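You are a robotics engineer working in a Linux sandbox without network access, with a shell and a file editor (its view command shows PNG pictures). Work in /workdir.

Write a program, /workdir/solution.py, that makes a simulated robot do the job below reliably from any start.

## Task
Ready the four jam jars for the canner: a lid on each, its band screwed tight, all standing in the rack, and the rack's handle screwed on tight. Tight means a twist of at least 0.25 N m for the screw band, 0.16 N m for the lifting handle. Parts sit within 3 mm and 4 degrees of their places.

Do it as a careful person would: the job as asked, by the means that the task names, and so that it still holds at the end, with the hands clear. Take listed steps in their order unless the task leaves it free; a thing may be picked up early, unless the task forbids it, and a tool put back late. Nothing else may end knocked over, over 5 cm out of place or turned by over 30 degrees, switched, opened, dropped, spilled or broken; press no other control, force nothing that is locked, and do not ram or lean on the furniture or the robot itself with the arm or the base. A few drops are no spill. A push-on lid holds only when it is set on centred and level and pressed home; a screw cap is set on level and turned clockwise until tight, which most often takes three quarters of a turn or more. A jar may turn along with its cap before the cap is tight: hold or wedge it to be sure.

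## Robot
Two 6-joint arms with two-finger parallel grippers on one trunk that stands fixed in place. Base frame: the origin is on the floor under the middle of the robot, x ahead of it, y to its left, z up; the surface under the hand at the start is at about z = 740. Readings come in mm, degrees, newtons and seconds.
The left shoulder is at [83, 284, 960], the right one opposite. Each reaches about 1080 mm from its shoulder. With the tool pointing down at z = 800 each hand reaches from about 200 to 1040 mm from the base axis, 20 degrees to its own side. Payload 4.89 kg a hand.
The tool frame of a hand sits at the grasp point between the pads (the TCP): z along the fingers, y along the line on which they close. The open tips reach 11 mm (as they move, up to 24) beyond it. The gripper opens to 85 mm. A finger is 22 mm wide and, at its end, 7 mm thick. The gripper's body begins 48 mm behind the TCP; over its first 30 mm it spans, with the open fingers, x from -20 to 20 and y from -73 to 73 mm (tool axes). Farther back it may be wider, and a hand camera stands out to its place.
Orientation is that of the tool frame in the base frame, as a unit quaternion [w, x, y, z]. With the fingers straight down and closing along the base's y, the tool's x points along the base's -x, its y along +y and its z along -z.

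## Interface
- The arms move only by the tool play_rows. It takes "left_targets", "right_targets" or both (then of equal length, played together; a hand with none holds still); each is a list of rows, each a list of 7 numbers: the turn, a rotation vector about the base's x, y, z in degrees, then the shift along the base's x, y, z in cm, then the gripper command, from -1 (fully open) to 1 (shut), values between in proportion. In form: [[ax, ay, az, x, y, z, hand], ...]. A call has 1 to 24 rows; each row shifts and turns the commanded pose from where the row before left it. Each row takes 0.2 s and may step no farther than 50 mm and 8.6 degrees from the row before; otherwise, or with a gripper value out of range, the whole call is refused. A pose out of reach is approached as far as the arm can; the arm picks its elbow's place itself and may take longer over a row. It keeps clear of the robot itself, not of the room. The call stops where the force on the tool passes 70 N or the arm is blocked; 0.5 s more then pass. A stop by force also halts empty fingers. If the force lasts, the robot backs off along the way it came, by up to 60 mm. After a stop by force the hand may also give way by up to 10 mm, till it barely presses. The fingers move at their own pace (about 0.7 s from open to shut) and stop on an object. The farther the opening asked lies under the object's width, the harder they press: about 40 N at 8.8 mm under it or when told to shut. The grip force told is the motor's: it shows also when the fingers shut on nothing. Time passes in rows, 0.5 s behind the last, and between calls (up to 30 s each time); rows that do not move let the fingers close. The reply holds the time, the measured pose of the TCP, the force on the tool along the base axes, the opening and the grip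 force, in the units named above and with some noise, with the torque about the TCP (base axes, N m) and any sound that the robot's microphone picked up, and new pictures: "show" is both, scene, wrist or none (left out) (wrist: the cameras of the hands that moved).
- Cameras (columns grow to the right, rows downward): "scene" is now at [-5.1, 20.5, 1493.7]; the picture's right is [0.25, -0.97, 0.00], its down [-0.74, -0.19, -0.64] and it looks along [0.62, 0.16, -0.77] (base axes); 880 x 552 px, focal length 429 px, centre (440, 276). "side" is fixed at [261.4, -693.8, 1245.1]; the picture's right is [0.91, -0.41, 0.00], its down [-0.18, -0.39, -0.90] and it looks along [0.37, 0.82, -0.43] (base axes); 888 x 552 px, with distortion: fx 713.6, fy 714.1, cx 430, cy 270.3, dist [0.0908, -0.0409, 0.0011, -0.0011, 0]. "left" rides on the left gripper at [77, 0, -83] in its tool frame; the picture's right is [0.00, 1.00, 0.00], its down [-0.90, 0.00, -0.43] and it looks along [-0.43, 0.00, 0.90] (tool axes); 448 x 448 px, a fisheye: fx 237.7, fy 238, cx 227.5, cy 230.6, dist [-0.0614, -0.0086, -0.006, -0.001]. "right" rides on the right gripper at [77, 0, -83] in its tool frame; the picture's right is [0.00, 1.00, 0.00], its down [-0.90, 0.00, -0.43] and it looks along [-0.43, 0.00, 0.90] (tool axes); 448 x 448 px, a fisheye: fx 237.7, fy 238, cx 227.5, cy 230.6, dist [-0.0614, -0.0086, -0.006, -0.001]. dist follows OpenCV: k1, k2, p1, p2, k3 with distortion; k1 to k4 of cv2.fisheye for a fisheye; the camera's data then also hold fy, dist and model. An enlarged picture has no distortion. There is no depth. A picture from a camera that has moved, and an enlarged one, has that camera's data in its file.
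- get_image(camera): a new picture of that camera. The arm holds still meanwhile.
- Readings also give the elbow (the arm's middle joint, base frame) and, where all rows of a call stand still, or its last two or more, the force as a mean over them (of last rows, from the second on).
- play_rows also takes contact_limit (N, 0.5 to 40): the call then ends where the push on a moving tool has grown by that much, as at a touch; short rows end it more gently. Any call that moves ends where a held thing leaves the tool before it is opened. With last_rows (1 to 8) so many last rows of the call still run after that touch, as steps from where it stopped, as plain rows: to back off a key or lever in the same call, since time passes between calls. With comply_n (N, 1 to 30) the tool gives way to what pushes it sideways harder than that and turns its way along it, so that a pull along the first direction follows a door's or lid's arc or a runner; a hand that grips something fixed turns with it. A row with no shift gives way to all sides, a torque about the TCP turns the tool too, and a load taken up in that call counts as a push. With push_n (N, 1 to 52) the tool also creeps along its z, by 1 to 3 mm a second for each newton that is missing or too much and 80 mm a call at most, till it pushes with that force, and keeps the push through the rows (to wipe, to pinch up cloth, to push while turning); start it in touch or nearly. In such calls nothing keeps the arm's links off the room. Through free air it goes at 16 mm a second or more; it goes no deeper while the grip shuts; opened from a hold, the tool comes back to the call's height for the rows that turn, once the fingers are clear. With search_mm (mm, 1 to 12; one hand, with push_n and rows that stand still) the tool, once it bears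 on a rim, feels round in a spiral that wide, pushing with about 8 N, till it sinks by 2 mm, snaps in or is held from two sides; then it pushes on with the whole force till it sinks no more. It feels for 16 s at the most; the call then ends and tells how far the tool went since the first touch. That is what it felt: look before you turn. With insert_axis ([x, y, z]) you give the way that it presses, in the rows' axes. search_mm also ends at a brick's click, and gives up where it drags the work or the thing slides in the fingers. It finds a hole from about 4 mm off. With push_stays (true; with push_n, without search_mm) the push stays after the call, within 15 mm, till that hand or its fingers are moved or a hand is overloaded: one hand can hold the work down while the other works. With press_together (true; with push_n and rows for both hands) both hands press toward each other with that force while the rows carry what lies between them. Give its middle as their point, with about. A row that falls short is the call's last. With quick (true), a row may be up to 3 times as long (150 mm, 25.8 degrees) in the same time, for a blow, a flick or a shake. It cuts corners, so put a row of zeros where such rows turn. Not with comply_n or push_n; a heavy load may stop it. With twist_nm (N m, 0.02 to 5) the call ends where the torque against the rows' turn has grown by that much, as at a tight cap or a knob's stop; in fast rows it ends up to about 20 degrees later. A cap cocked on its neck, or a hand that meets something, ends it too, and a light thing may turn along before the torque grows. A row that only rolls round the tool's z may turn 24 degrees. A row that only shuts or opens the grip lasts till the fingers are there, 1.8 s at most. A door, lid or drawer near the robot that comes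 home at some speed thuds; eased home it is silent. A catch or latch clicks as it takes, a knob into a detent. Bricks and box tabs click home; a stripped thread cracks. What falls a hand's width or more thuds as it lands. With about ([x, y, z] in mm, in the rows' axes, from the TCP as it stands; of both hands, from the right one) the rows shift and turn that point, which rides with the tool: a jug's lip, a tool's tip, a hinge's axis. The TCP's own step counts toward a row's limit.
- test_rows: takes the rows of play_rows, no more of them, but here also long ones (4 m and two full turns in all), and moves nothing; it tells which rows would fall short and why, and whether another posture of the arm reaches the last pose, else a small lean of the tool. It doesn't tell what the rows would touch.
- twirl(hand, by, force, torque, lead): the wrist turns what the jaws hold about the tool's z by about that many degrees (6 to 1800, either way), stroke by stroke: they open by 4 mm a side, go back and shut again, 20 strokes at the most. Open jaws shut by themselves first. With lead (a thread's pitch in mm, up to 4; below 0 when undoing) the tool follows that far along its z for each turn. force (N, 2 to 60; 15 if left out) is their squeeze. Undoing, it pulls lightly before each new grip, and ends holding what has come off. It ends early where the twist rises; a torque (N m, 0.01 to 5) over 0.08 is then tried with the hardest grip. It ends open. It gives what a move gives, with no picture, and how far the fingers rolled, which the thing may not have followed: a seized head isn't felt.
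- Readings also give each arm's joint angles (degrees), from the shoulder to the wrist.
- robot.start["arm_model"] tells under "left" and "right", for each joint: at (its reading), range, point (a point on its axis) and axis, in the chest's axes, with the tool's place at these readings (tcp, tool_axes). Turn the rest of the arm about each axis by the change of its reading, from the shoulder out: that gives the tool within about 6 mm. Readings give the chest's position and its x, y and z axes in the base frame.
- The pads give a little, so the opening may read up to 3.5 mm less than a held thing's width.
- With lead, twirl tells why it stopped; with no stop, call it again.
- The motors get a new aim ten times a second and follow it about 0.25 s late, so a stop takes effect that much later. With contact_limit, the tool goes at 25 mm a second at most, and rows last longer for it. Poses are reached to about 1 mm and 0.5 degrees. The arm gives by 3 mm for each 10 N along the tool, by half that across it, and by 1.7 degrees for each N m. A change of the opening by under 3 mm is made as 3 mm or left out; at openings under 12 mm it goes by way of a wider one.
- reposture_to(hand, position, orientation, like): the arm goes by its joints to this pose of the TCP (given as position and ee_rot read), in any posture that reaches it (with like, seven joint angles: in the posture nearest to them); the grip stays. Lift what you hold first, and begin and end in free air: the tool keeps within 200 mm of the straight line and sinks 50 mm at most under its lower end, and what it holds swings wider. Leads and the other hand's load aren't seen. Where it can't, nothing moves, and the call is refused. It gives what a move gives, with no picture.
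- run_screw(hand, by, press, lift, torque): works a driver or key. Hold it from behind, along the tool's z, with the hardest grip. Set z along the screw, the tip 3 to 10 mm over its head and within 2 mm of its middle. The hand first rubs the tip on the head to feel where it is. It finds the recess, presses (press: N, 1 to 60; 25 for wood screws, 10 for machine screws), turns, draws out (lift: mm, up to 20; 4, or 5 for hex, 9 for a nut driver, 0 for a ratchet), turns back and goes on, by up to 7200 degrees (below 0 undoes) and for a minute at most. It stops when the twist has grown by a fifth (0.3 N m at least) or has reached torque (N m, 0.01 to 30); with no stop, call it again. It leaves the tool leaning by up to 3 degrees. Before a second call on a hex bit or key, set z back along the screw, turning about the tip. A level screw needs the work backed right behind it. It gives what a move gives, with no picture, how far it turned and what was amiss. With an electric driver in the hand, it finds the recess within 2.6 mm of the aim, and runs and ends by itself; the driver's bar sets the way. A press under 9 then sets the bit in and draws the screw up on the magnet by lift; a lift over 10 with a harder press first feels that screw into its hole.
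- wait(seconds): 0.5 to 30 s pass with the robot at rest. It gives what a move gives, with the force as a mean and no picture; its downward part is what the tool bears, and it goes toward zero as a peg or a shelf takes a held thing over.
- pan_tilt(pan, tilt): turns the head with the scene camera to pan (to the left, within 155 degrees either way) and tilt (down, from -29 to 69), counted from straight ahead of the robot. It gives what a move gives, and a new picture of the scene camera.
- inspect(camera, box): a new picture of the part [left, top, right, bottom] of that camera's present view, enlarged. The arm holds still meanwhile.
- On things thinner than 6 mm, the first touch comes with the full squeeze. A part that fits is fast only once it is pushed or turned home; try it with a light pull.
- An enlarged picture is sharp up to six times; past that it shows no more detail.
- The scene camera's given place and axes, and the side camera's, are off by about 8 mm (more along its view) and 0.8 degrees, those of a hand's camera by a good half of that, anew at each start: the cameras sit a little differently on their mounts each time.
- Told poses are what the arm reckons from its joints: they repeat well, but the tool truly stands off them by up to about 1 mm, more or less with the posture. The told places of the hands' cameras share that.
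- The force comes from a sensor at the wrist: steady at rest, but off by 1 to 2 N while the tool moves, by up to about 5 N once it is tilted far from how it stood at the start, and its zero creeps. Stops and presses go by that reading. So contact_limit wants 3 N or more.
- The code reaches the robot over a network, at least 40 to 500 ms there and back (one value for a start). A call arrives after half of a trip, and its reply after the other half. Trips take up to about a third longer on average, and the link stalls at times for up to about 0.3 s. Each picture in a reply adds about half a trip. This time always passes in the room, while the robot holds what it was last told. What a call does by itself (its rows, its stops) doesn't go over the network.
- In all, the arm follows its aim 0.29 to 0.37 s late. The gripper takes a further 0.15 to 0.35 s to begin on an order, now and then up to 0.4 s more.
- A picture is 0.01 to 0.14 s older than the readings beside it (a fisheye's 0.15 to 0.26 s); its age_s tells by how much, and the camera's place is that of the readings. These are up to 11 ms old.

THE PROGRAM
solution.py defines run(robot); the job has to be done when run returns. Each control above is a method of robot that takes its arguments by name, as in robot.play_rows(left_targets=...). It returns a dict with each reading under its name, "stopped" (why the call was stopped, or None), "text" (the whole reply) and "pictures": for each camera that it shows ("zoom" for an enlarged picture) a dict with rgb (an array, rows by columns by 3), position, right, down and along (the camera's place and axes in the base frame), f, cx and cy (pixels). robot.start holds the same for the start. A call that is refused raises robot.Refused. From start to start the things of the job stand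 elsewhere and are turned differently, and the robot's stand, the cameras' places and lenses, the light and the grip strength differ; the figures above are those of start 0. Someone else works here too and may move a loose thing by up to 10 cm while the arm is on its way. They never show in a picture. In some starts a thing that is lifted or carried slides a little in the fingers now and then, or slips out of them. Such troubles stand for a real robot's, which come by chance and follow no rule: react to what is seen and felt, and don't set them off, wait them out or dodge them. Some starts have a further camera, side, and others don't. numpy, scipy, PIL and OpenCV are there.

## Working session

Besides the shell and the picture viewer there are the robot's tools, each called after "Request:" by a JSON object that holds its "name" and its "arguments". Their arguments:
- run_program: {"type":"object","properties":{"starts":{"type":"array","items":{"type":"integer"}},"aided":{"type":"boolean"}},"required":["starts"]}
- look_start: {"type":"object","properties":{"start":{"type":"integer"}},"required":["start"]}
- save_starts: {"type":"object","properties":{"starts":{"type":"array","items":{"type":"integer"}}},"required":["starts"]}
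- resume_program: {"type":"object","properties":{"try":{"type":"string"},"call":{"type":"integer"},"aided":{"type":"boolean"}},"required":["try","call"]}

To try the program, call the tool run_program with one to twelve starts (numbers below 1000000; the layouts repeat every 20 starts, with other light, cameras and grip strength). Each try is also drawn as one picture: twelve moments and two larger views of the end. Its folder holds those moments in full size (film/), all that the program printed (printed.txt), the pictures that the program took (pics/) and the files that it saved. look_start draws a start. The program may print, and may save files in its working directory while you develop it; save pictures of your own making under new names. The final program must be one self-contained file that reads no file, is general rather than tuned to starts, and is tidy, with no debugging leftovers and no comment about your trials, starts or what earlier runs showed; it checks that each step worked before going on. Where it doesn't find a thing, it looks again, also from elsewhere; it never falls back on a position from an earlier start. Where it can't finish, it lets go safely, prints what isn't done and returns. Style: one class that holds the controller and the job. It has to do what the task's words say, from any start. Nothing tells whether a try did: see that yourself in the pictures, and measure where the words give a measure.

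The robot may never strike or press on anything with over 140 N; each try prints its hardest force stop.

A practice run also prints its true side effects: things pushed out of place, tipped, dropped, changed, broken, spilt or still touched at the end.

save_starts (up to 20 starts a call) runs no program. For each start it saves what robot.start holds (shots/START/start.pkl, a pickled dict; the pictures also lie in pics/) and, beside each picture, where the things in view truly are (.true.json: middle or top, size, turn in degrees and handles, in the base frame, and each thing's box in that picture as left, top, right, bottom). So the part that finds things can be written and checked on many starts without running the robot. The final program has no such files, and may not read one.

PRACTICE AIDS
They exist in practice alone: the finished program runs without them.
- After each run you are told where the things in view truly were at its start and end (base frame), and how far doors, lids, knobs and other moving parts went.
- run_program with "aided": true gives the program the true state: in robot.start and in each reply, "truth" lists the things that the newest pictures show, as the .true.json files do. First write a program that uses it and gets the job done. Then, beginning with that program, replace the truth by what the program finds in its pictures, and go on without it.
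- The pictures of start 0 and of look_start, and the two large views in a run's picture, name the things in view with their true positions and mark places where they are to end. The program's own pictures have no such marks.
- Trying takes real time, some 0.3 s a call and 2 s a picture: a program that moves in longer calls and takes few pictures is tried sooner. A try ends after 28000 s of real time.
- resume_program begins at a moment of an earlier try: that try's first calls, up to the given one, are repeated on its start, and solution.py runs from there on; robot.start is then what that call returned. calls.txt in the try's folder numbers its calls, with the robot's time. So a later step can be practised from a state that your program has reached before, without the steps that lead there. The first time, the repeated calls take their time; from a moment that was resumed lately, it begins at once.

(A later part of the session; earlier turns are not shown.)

View /workdir/tmp/a.png

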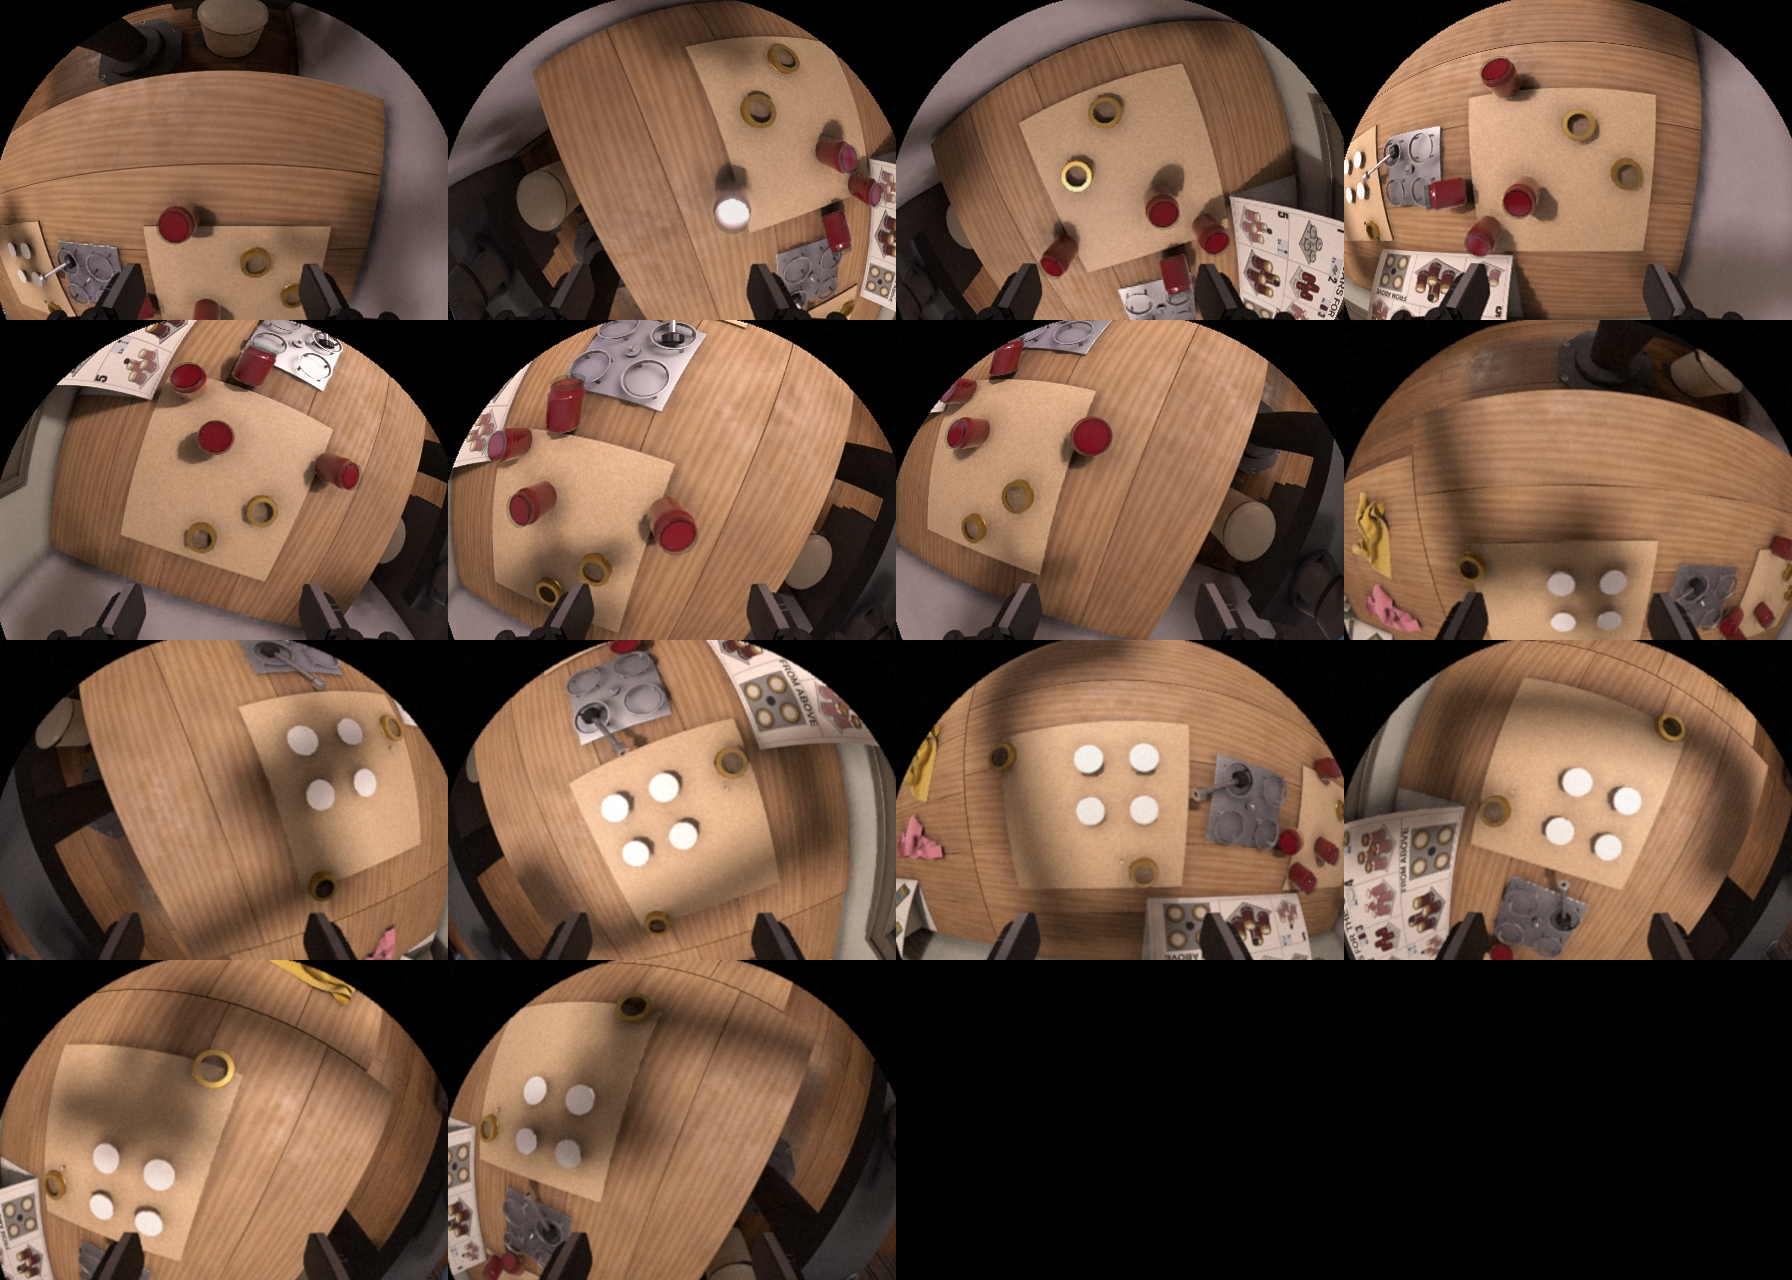

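```bash
cd /workdir && cat > dev/ds.py <<'E'
import pickle,glob,numpy as np
from scipy.spatial.transform import Rotation as Rot
def load(s):
    d=glob.glob(f'/workdir/runs/*_start{s}/log.pkl')[-1]
    log=pickle.load(open(d,'rb'))
    T={}
    for t,r in log:
        for x in r['truth']: T[x['name'],tuple(x['centre'])]=x
    return log,list(T.values())
STARTS=[101,102,105,106,107,109,110,111,112,117,118,123]
E
cat > dev/c1.py <<'E'
import sys; sys.path.insert(0,'dev')
from ds import *
import cv2
import matplotlib; matplotlib.use('Agg'); import matplotlib.pyplot as plt
E
python -c "import matplotlib; print(matplotlib.__version__)"; python - <<'E'
import sys; sys.path.insert(0,'/workdir/dev')
from ds import *
log,T=load(107)
for t in T: print(t)
r=log[0][1]
print({k:v for k,v in r['pictures']['left'].items() if k!='rgb'})
r=[r for t,r in log if t=='look'][0]
print({k:v for k,v in r['pictures']['zoom'].items() if k!='rgb'})
print({k:v for k,v in r['pictures']['left'].items() if k!='rgb'})
print(r['text'])
E
```

```text
{'name': 'canning rack', 'centre': [737.0, 125.0, 756.0], 'size': [170.0, 170.0, 33.0], 'yaw': -94.0, 'tilt': 0, 'foot_top_z': [740.0, 773.0]}
{'name': 'jam jar', 'centre': [590.0, 359.0, 786.0], 'size': [56.0, 56.0, 82.0], 'yaw': 77.0, 'tilt': 14, 'foot_top_z': [738.0, 834.0]}
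{'name': 'jar lid', 'centre': [669.0, -91.0, 766.0], 'size': [49.0, 49.0, 10.0], 'yaw': -88.0, 'tilt': 0, 'foot_top_z': [761.0, 771.0]}
{'name': 'jam jar', 'centre': [792.0, 234.0, 784.0], 'size': [56.0, 56.0, 82.0], 'yaw': -9.0, 'tilt': 55, 'foot_top_z': [734.0, 834.0]}
{'name': 'jar lid', 'centre': [671.0, -181.0, 766.0], 'size': [49.0, 49.0, 10.0], 'yaw': -88.0, 'tilt': 0, 'foot_top_z': [761.0, 771.0]}
{'name': 'jam jar', 'centre': [878.0, 308.0, 790.0], 'size': [56.0, 56.0, 82.0], 'yaw': 89.0, 'tilt': 0, 'foot_top_z': [749.0, 831.0]}
{'name': 'jar lid', 'centre': [759.0, -88.0, 766.0], 'size': [49.0, 49.0, 10.0], 'yaw': -88.0, 'tilt': 0, 'foot_top_z': [761.0, 771.0]}
{'name': 'jam jar', 'centre': [802.0, 391.0, 790.0], 'size': [56.0, 56.0, 82.0], 'yaw': -80.0, 'tilt': 0, 'foot_top_z': [749.0, 831.0]}
{'name': 'jar lid', 'centre': [761.0, -178.0, 766.0], 'size': [49.0, 49.0, 10.0], 'yaw': -88.0, 'tilt': 0, 'foot_top_z': [761.0, 771.0]}
{'name': 'screw band', 'centre': [682.0, 486.0, 758.0], 'size': [57.0, 57.0, 18.0], 'yaw': 33.0, 'tilt': 0, 'foot_top_z': [749.0, 767.0]}
{'name': 'screw band', 'centre': [768.0, 573.0, 758.0], 'size': [57.0, 57.0, 18.0], 'yaw': -179.0, 'tilt': 0, 'foot_top_z': [749.0, 767.0]}
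{'name': 'screw band', 'centre': [880.0, -82.0, 758.0], 'size': [57.0, 57.0, 18.0], 'yaw': -72.0, 'tilt': 0, 'foot_top_z': [749.0, 767.0]}
{'name': 'screw band', 'centre': [647.0, -347.0, 758.0], 'size': [57.0, 57.0, 18.0], 'yaw': -128.0, 'tilt': 0, 'foot_top_z': [749.0, 767.0]}
{'name': 'lifting handle', 'centre': [703.0, 44.0, 782.0], 'size': [32.0, 32.0, 123.0], 'yaw': 53.0, 'tilt': 109, 'foot_top_z': [741.0, 823.0]}
{'name': 'lid board', 'centre': [761.0, -178.0, 750.0], 'size': [345.0, 320.0, 21.0], 'yaw': -88.0, 'tilt': 0, 'foot_top_z': [740.0, 761.0]}
{'name': 'jar board', 'centre': [772.0, 455.0, 744.0], 'size': [345.0, 320.0, 9.0], 'yaw': -90.0, 'tilt': 0, 'foot_top_z': [740.0, 749.0]}
{'name': 'canning leaflet', 'centre': [1042.0, 140.0, 873.0], 'size': [420.0, 193.0, 265.0], 'yaw': -90.0, 'tilt': 0, 'foot_top_z': [740.0, 1005.0]}
{'name': 'yellow napkin', 'centre': [575.0, -636.0, 757.0], 'corners': [[469.0, -671.0, 741.0], [600.0, -729.0, 756.0], [698.0, -607.0, 744.0], [508.0, -554.0, 741.0]], 'top_z': 791.0, 'own_corners': [[508.0, -554.0, 741.0], [469.0, -671.0, 741.0], [587.0, -721.0, 741.0], [698.0, -607.0, 744.0]], 'lies_open': 0.36}
{'position': array([ 442.8,  430.2, 1113.5]), 'right': array([-1.0e-04,  1.0e+00, -1.4e-03]), 'down': array([9.017e-01, 6.000e-04, 4.324e-01]), 'along': array([ 0.4324, -0.0012, -0.9017]), 'f': 237.7, 'cx': 227.5, 'cy': 230.6, 'fy': 238.0, 'dist': array([-0.0614, -0.0086, -0.006 , -0.001 ]), 'model': 'fisheye', 'age_s': 0.225}
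{'position': array([661.4, 142.9, 998.1]), 'right': array([ 0.2369,  0.9716, -0.0014]), 'down': array([ 0.8767, -0.2131,  0.4312]), 'along': array([ 0.4186, -0.1034, -0.9023]), 'f': 351.1, 'cx': 222.6, 'cy': 300.3, 'age_s': 0.253}
{'position': array([661.4, 142.9, 998.1]), 'right': array([ 0.2368,  0.9716, -0.0015]), 'down': array([ 0.8767, -0.2131,  0.4313]), 'along': array([ 0.4187, -0.1034, -0.9022]), 'f': 237.7, 'cx': 227.5, 'cy': 230.6, 'fy': 238.0, 'dist': array([-0.0614, -0.0086, -0.006 , -0.001 ]), 'model': 'fisheye', 'age_s': 0.222}
clock: 32.3
left_position: [736.5, 124.6, 915.4]
left_ee_rot: [0.0, 0.118, 0.993, 0.0]
left_wrist_force: [-0.3, -0.3, -0.1]
left_mean force: [-0.22, -0.31, -0.15]
left_moment: [0.03, -0.03, -0.01]
left_grip_width: 85.2
left_grasp_force: 0.1
left_joint angles: [13.1, 37.6, 0.0, 73.2, 110.8, 90.0, -0.5]
left_elbow: [310.9, 354.1, 1297.1]
right_position: [449.7, -350.2, 1030.4]
right_ee_rot: [0.001, 0.0, 1.0, 0.0]
right_wrist_force: [-0.2, 0.4, -0.1]
right_mean force: [-0.03, 0.31, -0.05]
right_moment: [-0.06, -0.02, -0.01]
right_grip_width: 85.2
right_grasp_force: 0.1
right_joint angles: [-9.7, -14.6, 0.0, 119.3, 104.7, 89.9, -9.7]
right_elbow: [-44.9, -394.9, 1371.0]
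left joints allow a turn about the tool's z of: [170.0, -170.0]
chest position: [-0.0, 0.0, 959.9]
chest axes: [[1.0, 0.0, 0.0], [0.0, 1.0, 0.0], [0.0, 0.0, 1.0]]
head pan, tilt: [7.0, 43.7]Traceback (most recent call last):
  File "<string>", line 1, in <module>
    import matplotlib; print(matplotlib.__version__)
    ^^^^^^^^^^^^^^^^^
ModuleNotFoundError: No module named 'matplotlib'
```

```bash
cd /workdir && cat > dev/c1.py <<'E'
import sys; sys.path.insert(0,'/workdir/dev')
from ds import *
import cv2
from scipy.optimize import minimize
def proj(p,v,off=0):
    if p.get('model')=='fisheye':
        r=np.hypot(v[...,0],v[...,1])+1e-9; th=np.arctan2(r,v[...,2]); k=p['dist']; t2=th*th
        d=th*(1+t2*(k[0]+t2*(k[1]+t2*(k[2]+t2*k[3]))))/r
        return np.stack([p['cx']+p['f']*d*v[...,0],p['cy']+p['fy']*d*v[...,1]],-1)+off
for s in STARTS[:6]:
    log,T=load(s)
    print(s,{k:v for k,v in log[0][1]['pictures']['right'].items() if k in('f','cx','dist')})
    for t,r in [x for x in log if x[0] in('calib',)][::2]:
        z=r['pictures']['zoom']; p=r['pictures'][r['hand']]
        H,W=z['rgb'].shape[:2]; u,v=np.meshgrid(np.arange(W)+.5,np.arange(H)+.5)
        V=np.stack([(u-z['cx'])/z['f'],(v-z['cy'])/z['f'],u*0+1],-1)
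        Mz=np.array([z['right'],z['down'],z['along']]); Mp=np.array([p['right'],p['down'],p['along']])
        U=proj(p,V@Mz@Mp.T).astype(np.float32)
        a=cv2.GaussianBlur(cv2.remap(p['rgb'].astype(np.float32).mean(2),U[...,0],U[...,1],cv2.INTER_CUBIC),(0,0),2); b=cv2.GaussianBlur(z['rgb'].astype(np.float32).mean(2),(0,0),3)
        w=np.eye(2,3,dtype=np.float32); cc,w=cv2.findTransformECC(b,a,w,cv2.MOTION_AFFINE)
        c=np.array([W/2,H/2,1]); print('  ',(H,W),'zoomf %.0f'%z['f'],'cc %.3f'%cc,'shift in fisheye px',((w@c-c[:2])*p['f']/z['f']).round(2),w[:,:2].round(4).ravel())
E
python dev/c1.py
```

```text
101 {'f': 237.7, 'cx': 227.5, 'dist': array([-0.0614, -0.0086, -0.006 , -0.001 ])}
   (448, 448) zoomf 483 cc 0.850 shift in fisheye px [-8.77  3.53] [ 0.8955 -0.0814  0.0677  1.0465]
   (448, 448) zoomf 490 cc 0.862 shift in fisheye px [-8.47  3.31] [ 0.9016 -0.0767  0.0617  1.0406]
   (448, 448) zoomf 1087 cc 0.985 shift in fisheye px [-0.8  -0.96] [ 1.0062 -0.0044 -0.0056  1.0098]
102 {'f': 237.7, 'cx': 227.5, 'dist': array([-0.0614, -0.0086, -0.006 , -0.001 ])}
   (448, 448) zoomf 1082 cc 0.958 shift in fisheye px [-0.26 -0.47] [ 1.0223 -0.0182  0.0172  0.9974]
   (448, 448) zoomf 1088 cc 0.987 shift in fisheye px [-0.66 -0.38] [ 1.0124 -0.0037  0.0087  0.993 ]
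   (448, 448) zoomf 1084 cc 0.980 shift in fisheye px [-0.96 -0.79] [ 1.012  -0.0027  0.0078  0.9966]
105 {'f': 237.7, 'cx': 227.5, 'dist': array([-0.0614, -0.0086, -0.006 , -0.001 ])}
   (448, 448) zoomf 1084 cc 0.975 shift in fisheye px [-0.75 -0.73] [ 0.9985 -0.0047  0.0116  0.9978]
   (448, 448) zoomf 1087 cc 0.984 shift in fisheye px [-0.81 -0.72] [ 1.0094e+00 -9.0000e-04 -3.9000e-03  1.0054e+00]
   (448, 448) zoomf 1085 cc 0.985 shift in fisheye px [-0.7  -0.56] [1.0073 0.0226 0.0017 1.0027]
106 {'f': 237.7, 'cx': 227.5, 'dist': array([-0.0614, -0.0086, -0.006 , -0.001 ])}
   (448, 448) zoomf 1085 cc 0.978 shift in fisheye px [-0.72 -0.71] [ 1.0009  0.0117 -0.0076  1.0039]
   (448, 448) zoomf 1087 cc 0.976 shift in fisheye px [-1.11 -0.82] [ 1.0047e+00 -1.0000e-03 -3.2000e-03  1.0082e+00]
   (448, 448) zoomf 1085 cc 0.989 shift in fisheye px [-0.92 -0.74] [ 0.9932  0.0143 -0.0127  0.9947]
107 {'f': 237.7, 'cx': 227.5, 'dist': array([-0.0614, -0.0086, -0.006 , -0.001 ])}
   (448, 448) zoomf 524 cc 0.995 shift in fisheye px [-0.66 -0.79] [ 1.0008e+00  1.0000e-04 -0.0000e+00  1.0001e+00]
   (448, 448) zoomf 512 cc 0.993 shift in fisheye px [-1.15 -0.65] [ 0.9972 -0.0035  0.0013  1.0001]
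   (448, 448) zoomf 1073 cc 0.989 shift in fisheye px [-0.58 -0.4 ] [ 1.0055  0.0085 -0.0199  1.0003]
109 {'f': 237.7, 'cx': 227.5, 'dist': array([-0.0614, -0.0086, -0.006 , -0.001 ])}
   (448, 448) zoomf 1085 cc 0.930 shift in fisheye px [-0.29 -0.68] [ 1.0325 -0.0122  0.0153  1.004 ]
   (448, 448) zoomf 1087 cc 0.988 shift in fisheye px [-0.92 -0.74] [ 1.0078  0.0023 -0.0016  1.003 ]
   (448, 448) zoomf 1087 cc 0.991 shift in fisheye px [-1.04 -0.51] [ 1.003   0.0086 -0.0063  0.9906]
```

```bash
cd /workdir && cat > dev/c2.py <<'E'
import sys; sys.path.insert(0,'/workdir/dev')
from ds import *
import cv2
np.set_printoptions(precision=2,suppress=True,linewidth=200)
def proj(p,X):
    M=np.array([p['right'],p['down'],p['along']]); v=(X-p['position'])@M.T
    r=np.hypot(v[...,0],v[...,1])+1e-9; th=np.arctan2(r,v[...,2]); k=p['dist']; t2=th*th
    d=th*(1+t2*(k[0]+t2*(k[1]+t2*(k[2]+t2*k[3]))))/r
    u=np.stack([p['cx']+p['f']*d*v[...,0],p['cy']+p['fy']*d*v[...,1]],-1)-.5
    return u,(th<.95)&(u[...,1]<265)&(u[...,1]>0)&(u[...,0]>0)&(u[...,0]<447)
canv=[]
col={'jam':(0,0,255),'band':(0,200,255),'lid':(255,255,255),'rack':(255,128,0),'knob':(128,128,128),'board':(0,255,0),'table':(0,110,0),'card':(255,0,255)}
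for s in STARTS:
    log,T=load(s); S={k:[] for k in col}; refs=[]
    for t,r in log:
        if t!='survey': continue
        for h in('left','right'):
            p=r['pictures'][h]; im=np.log(cv2.GaussianBlur(p['rgb'].astype(np.float32),(0,0),.8)+8)
            f=np.dstack([im[...,0]-im[...,1],im[...,1]-im[...,2],im.mean(2)])
            sub=f[40:260,90:360].reshape(-1,3); sub=sub[(sub[:,2]>np.median(sub[:,2]))&(sub[:,0]-sub[:,1]>-1)]; sub=sub[sub[:,0]+sub[:,1]>.25]
            ref=np.median(sub,0); refs.append(ref); f=f-ref
            def add(k,X):
                u,ok=proj(p,np.atleast_2d(np.array(X,float)))
                for x in u[ok]: S[k].append(f[int(round(x[1])),int(round(x[0]))])
            a=np.linspace(0,6.28,12,endpoint=False); ring=np.stack([np.cos(a),np.sin(a),0*a],1)
            for x in T:
                c=np.array(x['centre']); n=x['name']
                if n=='jam jar': add('jam',c+ring*12+[0,0,20*(x['tilt']<20)])
                if n=='screw band' and x['tilt']<2: add('band',c+ring*24+[0,0,7])
                if n=='jar lid': add('lid',c+ring*12+[0,0,5])
                if n=='canning rack': add('rack',c+ring*63+[0,0,-8])
                if n=='lifting handle' and x['tilt']<2: add('knob',c+ring*6+[0,0,55])
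                if n=='lid board': add('board',c+ring*130); add('table',[c+[-230,y,-10] for y in range(-100,600,60)])
                if 'leaflet' in n: add('card',[c+[-96+q*.73,y,-133+q] for q in (10,40) for y in range(-190,200,40)])
    print(s,'ref',np.median(refs[::2],0),np.median(refs[1::2],0),'sd',np.std(refs[::2],0))
    A=np.zeros((300,400,3),np.uint8);B=A.copy()
    for k in col:
        for v in S[k]: cv2.circle(A,(int(110+v[0]*200),int(170-v[1]*160)),1,col[k],-1); cv2.circle(B,(int(110+v[0]*200),int(70-v[2]*100)),1,col[k],-1)
    cv2.putText(A,str(s),(5,15),0,.5,(255,255,255)); canv.append(np.vstack([A,B]))
cv2.imwrite('tmp/a.png',np.vstack([np.hstack(canv[i:i+4]) for i in (0,4)]))
E
python dev/c2.py
```

```text
101 ref [0.17 0.18 5.06] [0.17 0.18 5.18] sd [0.   0.01 0.08]
102 ref [0.15 0.17 5.1 ] [0.15 0.18 5.07] sd [0.01 0.01 0.07]
105 ref [0.22 0.18 4.96] [0.14 0.15 4.95] sd [0.02 0.01 0.06]
106 ref [0.26 0.25 4.93] [0.24 0.24 4.77] sd [0.03 0.02 0.08]
107 ref [0.27 0.24 5.02] [0.27 0.26 5.04] sd [0.02 0.01 0.1 ]
109 ref [0.22 0.23 5.01] [0.22 0.22 5.19] sd [0.01 0.01 0.04]
110 ref [0.15 0.15 5.34] [0.18 0.19 5.27] sd [0.   0.   0.05]
111 ref [0.22 0.21 5.08] [0.21 0.22 5.14] sd [0.   0.01 0.06]
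112 ref [0.28 0.24 5.12] [0.19 0.21 5.27] sd [0.   0.   0.08]
117 ref [0.19 0.2  4.92] [0.18 0.23 5.07] sd [0.   0.   0.06]
118 ref [0.22 0.23 5.05] [0.14 0.18 5.21] sd [0.01 0.02 0.03]
123 ref [0.19 0.23 5.08] [0.16 0.2  5.2 ] sd [0.02 0.02 0.07]
```

View /workdir/tmp/a.png

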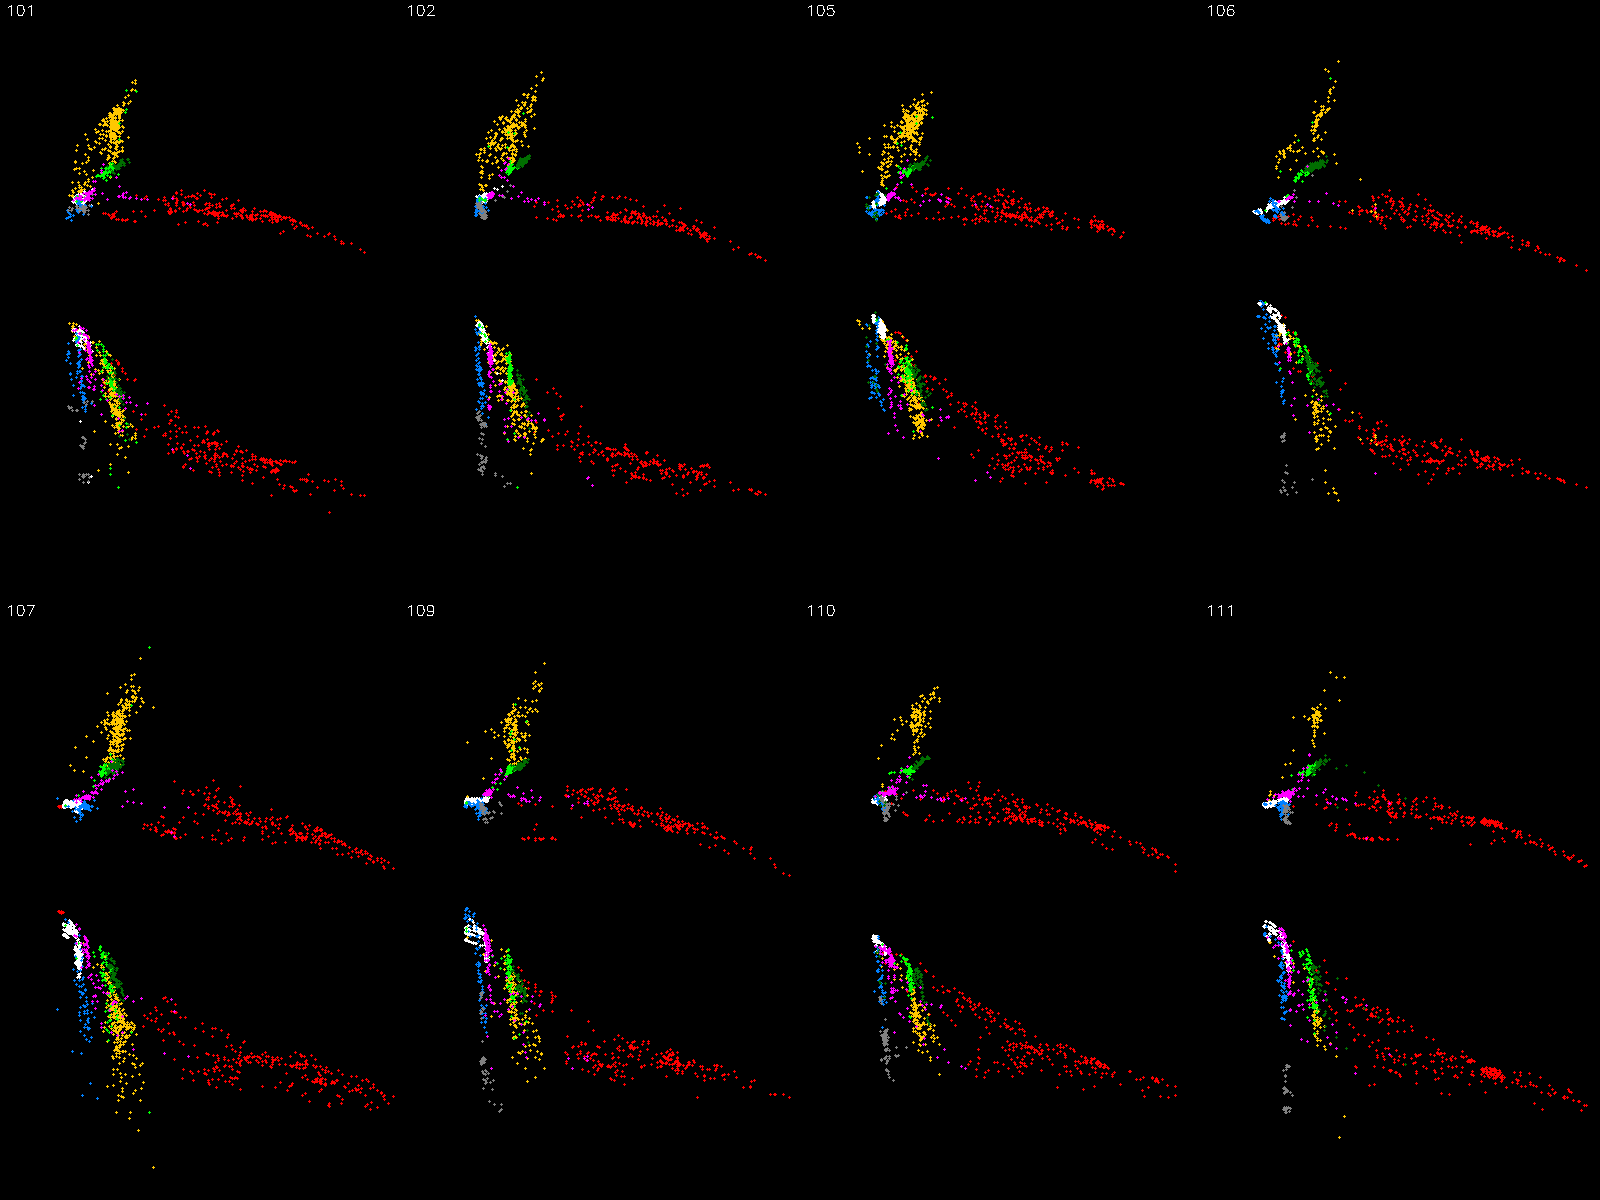

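```bash
cd /workdir && cat > dev/p0.py <<'E'
"""Ready four jam jars for the canner with two arms.

Each jar is stood on a free spot of the table, gets its lid and its band, is held by one hand
while the other screws the band tight, and is then stood in the rack. The rack's handle goes on
last. Everything is found with the hand cameras. Lengths are in mm, angles in degrees.
"""
from types import SimpleNamespace as Record

import cv2
import numpy as np
from scipy import ndimage
from scipy.optimize import least_squares
from scipy.spatial.transform import Rotation

TABLE = 740.0                       # height of the table top
BOARD = 9.0                         # thickness of the boards on it
UP = np.array([0.0, 0.0, 1.0])
DOWN = np.diag([-1.0, 1.0, -1.0])   # the tool with its fingers straight down
HANDS = ("left", "right")


# ---------------------------------------------------------------- geometry

def unit(v):
    v = np.asarray(v, float)
    return v / (np.linalg.norm(v, axis=-1, keepdims=True) + 1e-12)


def turn(vector):
    """The matrix of a rotation vector."""
    return Rotation.from_rotvec(vector, degrees=True).as_matrix()


def turn_vector(matrix):
    return Rotation.from_matrix(matrix).as_rotvec(degrees=True)


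def angle_between(a, b):
    return np.degrees(np.arccos(np.clip(np.sum(unit(a) * unit(b), -1), -1, 1)))


def wrap(angle):
    return (angle + 180) % 360 - 180


def heading(angle):
    """Level unit vectors at these angles from the base's x."""
    a = np.radians(angle)
    return np.stack([np.cos(a), np.sin(a), np.zeros_like(a)], -1)


def across(axis):
    """Two unit vectors that make a right-handed frame with the axis."""
    first = unit(np.cross(np.where(np.abs(axis[..., 1:2]) < 0.9, [0, 1.0, 0], [-1.0, 0, 0]), axis))
    return first, np.cross(axis, first)


def align(a, b):
    """The shortest rotation that takes direction a to direction b."""
    return turn(unit(np.cross(a, b)) * angle_between(a, b))


def down(yaw):
    return turn(UP * yaw) @ DOWN


def ramp(value, low, high):
    return np.clip((value - low) / (high - low), 0, 1)


def level_distance(a, b):
    return np.linalg.norm(np.asarray(a)[..., :2] - np.asarray(b)[..., :2], axis=-1)

E
cat > dev/p1.py <<'E'

# ---------------------------------------------------------------- the gripper's shape

def tip_reach(width):
    """How far the fingertips stand beyond the TCP at this opening."""
    return np.sqrt(57.15 ** 2 - (width / 2 - 5.4) ** 2) - 32.4


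def gripper_boxes(width):
    """The hand as boxes (low corner, high corner) in its tool frame, fingers first."""
    tip, half = tip_reach(width), width / 2
    boxes = []
    for side in (-1, 1):
        for x, inner, outer, z0, z1 in ((11, half, half + 8, tip - 6, tip),
                                        (11, half, half + 15, tip - 39, tip - 6),
                                        (14, half + 4, half + 34, tip - 62, tip - 39)):
            y0, y1 = sorted((side * inner, side * outer))
            boxes.append(((-x, y0, z0), (x, y1, z1)))
    boxes += [((-19, -72, -96), (19, 72, -48)), ((-38, -38, -200), (38, 38, -96)),
              ((-56, -22, -126), (-33, 22, -88)), ((38, -16, -122), (99, 16, -86))]
    return np.array(boxes, float)


def box_corners(box):
    return np.array([[box[i, 0], box[j, 1], box[k, 2]] for i in (0, 1) for j in (0, 1) for k in (0, 1)])

E
cat > dev/p2.py <<'E'

# ---------------------------------------------------------------- pictures

def project(view, points):
    """Pixel columns and rows of points of the base frame."""
    v = (points - view.place) @ view.axes.T
    x, y, z = v[..., 0], v[..., 1], v[..., 2]
    if view.dist is None:
        scale = 1 / np.maximum(z, 1.0)
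    else:
        radius = np.hypot(x, y) + 1e-9
        theta = np.minimum(np.arctan2(radius, z), 1.3)
        k, t = view.dist, theta * theta
        scale = theta * (1 + t * (k[0] + t * (k[1] + t * (k[2] + t * k[3])))) / radius
    return np.stack([x * scale, y * scale], -1) * view.focal + view.centre


def sample(image, pixels):
    """The image's values at these pixels; zero outside."""
    flat = pixels.reshape(-1, 2).astype(np.float32)
    count = len(flat)
    flat = np.concatenate([flat, np.zeros((-count % 512, 2), np.float32)]).reshape(-1, 512, 2)
    values = cv2.remap(image, flat, None, cv2.INTER_LINEAR, borderMode=cv2.BORDER_CONSTANT)
    return values.reshape(-1, *image.shape[2:])[:count].reshape(pixels.shape[:-1] + image.shape[2:])


def mount(view, fix):
    """Correct the told place and axes of a view's camera by a turn and a shift in its own frame."""
    view.axes = turn(fix[:3]).T @ view.told_axes
    view.place = view.told_place + fix[3:] @ view.told_axes


def make_view(picture, hand, tool, width, fix, wood=None):
    """A hand camera's picture with its geometry, the part free of fingers, and its colours."""
    u, _, vt = np.linalg.svd(np.array([picture["right"], picture["down"], picture["along"]], float))
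    fisheye = picture.get("model") == "fisheye"
    view = Record(hand=hand, told_axes=u @ vt, told_place=np.array(picture["position"], float),
                  focal=np.array([picture["f"], picture.get("fy", picture["f"])]),
                  centre=np.array([picture["cx"], picture["cy"]]) - 0.5,
                  dist=np.array(picture["dist"]) if fisheye else None, edges={})
    mount(view, fix)
    rgb = picture["rgb"].astype(np.float32)
    free = np.ones(rgb.shape[:2], np.uint8)
    if fisheye:
        rows, columns = np.indices(free.shape)
        free[np.hypot(columns - view.centre[0], rows - view.centre[1]) > 0.93 * view.focal[0]] = 0
    margin = np.array([[-1.5], [1.5]])
    for box in gripper_boxes(width)[:7]:
        corners = box_corners(box + margin)
        between = (corners[:, None] + corners[None]).reshape(-1, 3) / 2
        pixels = np.clip(project(view, tool.place + between @ tool.axes.T), -9000, 9000)
        cv2.fillConvexPoly(free, cv2.convexHull(pixels.astype(np.int32)), 0)
    view.free = free.astype(np.float32)
    grain = max(0.7, view.focal[0] / 900)
    light = np.log(cv2.GaussianBlur(rgb, (0, 0), grain) + 8)
    view.tones = np.dstack([light.mean(2), light[..., 0] - light[..., 2],
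                            2 * light[..., 1] - light[..., 0] - light[..., 2]])
    if wood is None:
        tones = view.tones[free > 0]
        tones = tones[(tones[:, 1] > 0.2) & (np.abs(tones[:, 2]) < 0.2)]
        wood = np.median(tones[tones[:, 0] >= np.median(tones[:, 0])], 0) if len(tones) else np.zeros(3)
    view.wood = wood
    bright, warm, hue = np.moveaxis(view.tones - wood.astype(np.float32), -1, 0)
    red, gold = ramp(-hue, 0.10, 0.30), ramp(hue, 0.05, 0.17) * ramp(warm, -0.25, -0.1)
    grey = ramp(-warm, 0.14, 0.26) * (1 - red) * (1 - gold)
    planes = dict(red=red, gold=gold, grey=grey, white=grey * ramp(bright, -0.25, 0.05),
                  dark=grey * ramp(-bright, 0.3, 0.65),
                  wood=(1 - red) * (1 - gold) * (1 - grey) * ramp(bright, -0.9, -0.6))
    view.colours = {name: (plane * view.free).astype(np.float32) for name, plane in planes.items()}
    return view


def vote(views, colour, points):
    """The share of the views that show this colour at each point; near views count for more."""
    total, weight = 0.0, 1e-9
    for view in views:
        pixels = project(view, points)
        nearness = (300 / np.linalg.norm(points - view.place, axis=-1)) ** 2
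        total = total + nearness * sample(view.colours[colour], pixels)
        weight = weight + nearness * sample(view.free, pixels)
    return total / (weight + 0.15)

E
cat > dev/lib.py <<'E'
import sys,os,time; sys.path.insert(0,'/workdir/dev')
from ds import *
for f in ('p0','p1','p2','p3','p4','p5'):
    if os.path.exists(f'/workdir/dev/{f}.py'): exec(compile(open(f'/workdir/dev/{f}.py').read(),f+'.py','exec'))
np.set_printoptions(precision=2,suppress=True,linewidth=200)
def tool_of(r,h):
    q=r[h+'_ee_rot']; return Record(place=np.array(r[h+'_position']),axes=Rotation.from_quat([q[1],q[2],q[3],q[0]]).as_matrix())
def mk(r,h,cam=None,fix=None,wood=None):
    v=make_view(r['pictures'][cam or h],h,tool_of(r,h),r[h+'_grip_width'],np.zeros(6) if fix is None else fix[h],wood); v.rgb=r['pictures'][cam or h]['rgb']; return v
def survey_views(log,fix=None): return [mk(r,h,fix=fix) for t,r in log if t=='survey' for h in HANDS]
def save(ims,n,name='a'):
    ims=list(ims)
    while len(ims)%n: ims.append(0*ims[0])
    cv2.imwrite(f'/workdir/tmp/{name}.png',np.vstack([np.hstack(ims[i:i+n]) for i in range(0,len(ims),n)]))
E
cat > dev/c3.py <<'E'
exec(open('/workdir/dev/lib.py').read())
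ims=[]
for s in map(int,sys.argv[1:]):
    log,T=load(s); V=survey_views(log); t0=time.time()
    xs=np.arange(1300,100,-3.);ys=np.arange(950,-650,-3.)
    def G(z): return np.stack([*np.meshgrid(xs,ys,indexing='ij'),np.full((len(xs),len(ys)),z)],-1)
    ims.append(np.dstack([vote(V,'white',G(770.)),vote(V,'gold',G(763.)),vote(V,'red',G(778.))])*255)
    ims.append(np.dstack([vote(V,'grey',G(745.)),vote(V,'wood',G(740.)),vote(V,'dark',G(760.))])*255)
    v=V[3]; a=v.rgb[:,:,::-1]*(0.5+.5*v.free[...,None]); b=np.zeros_like(ims[0]); b[:,:448]=a[:400]; ims.append(b)
    print(time.time()-t0)
save(ims,3)
E
python dev/c3.py 107 105 106
```

```text
1.773838758468628
1.6758849620819092
1.6726617813110352[ WARN:0@6.301] global loadsave.cpp:1063 imwrite_ Unsupported depth image for selected encoder is fallbacked to CV_8U.
```

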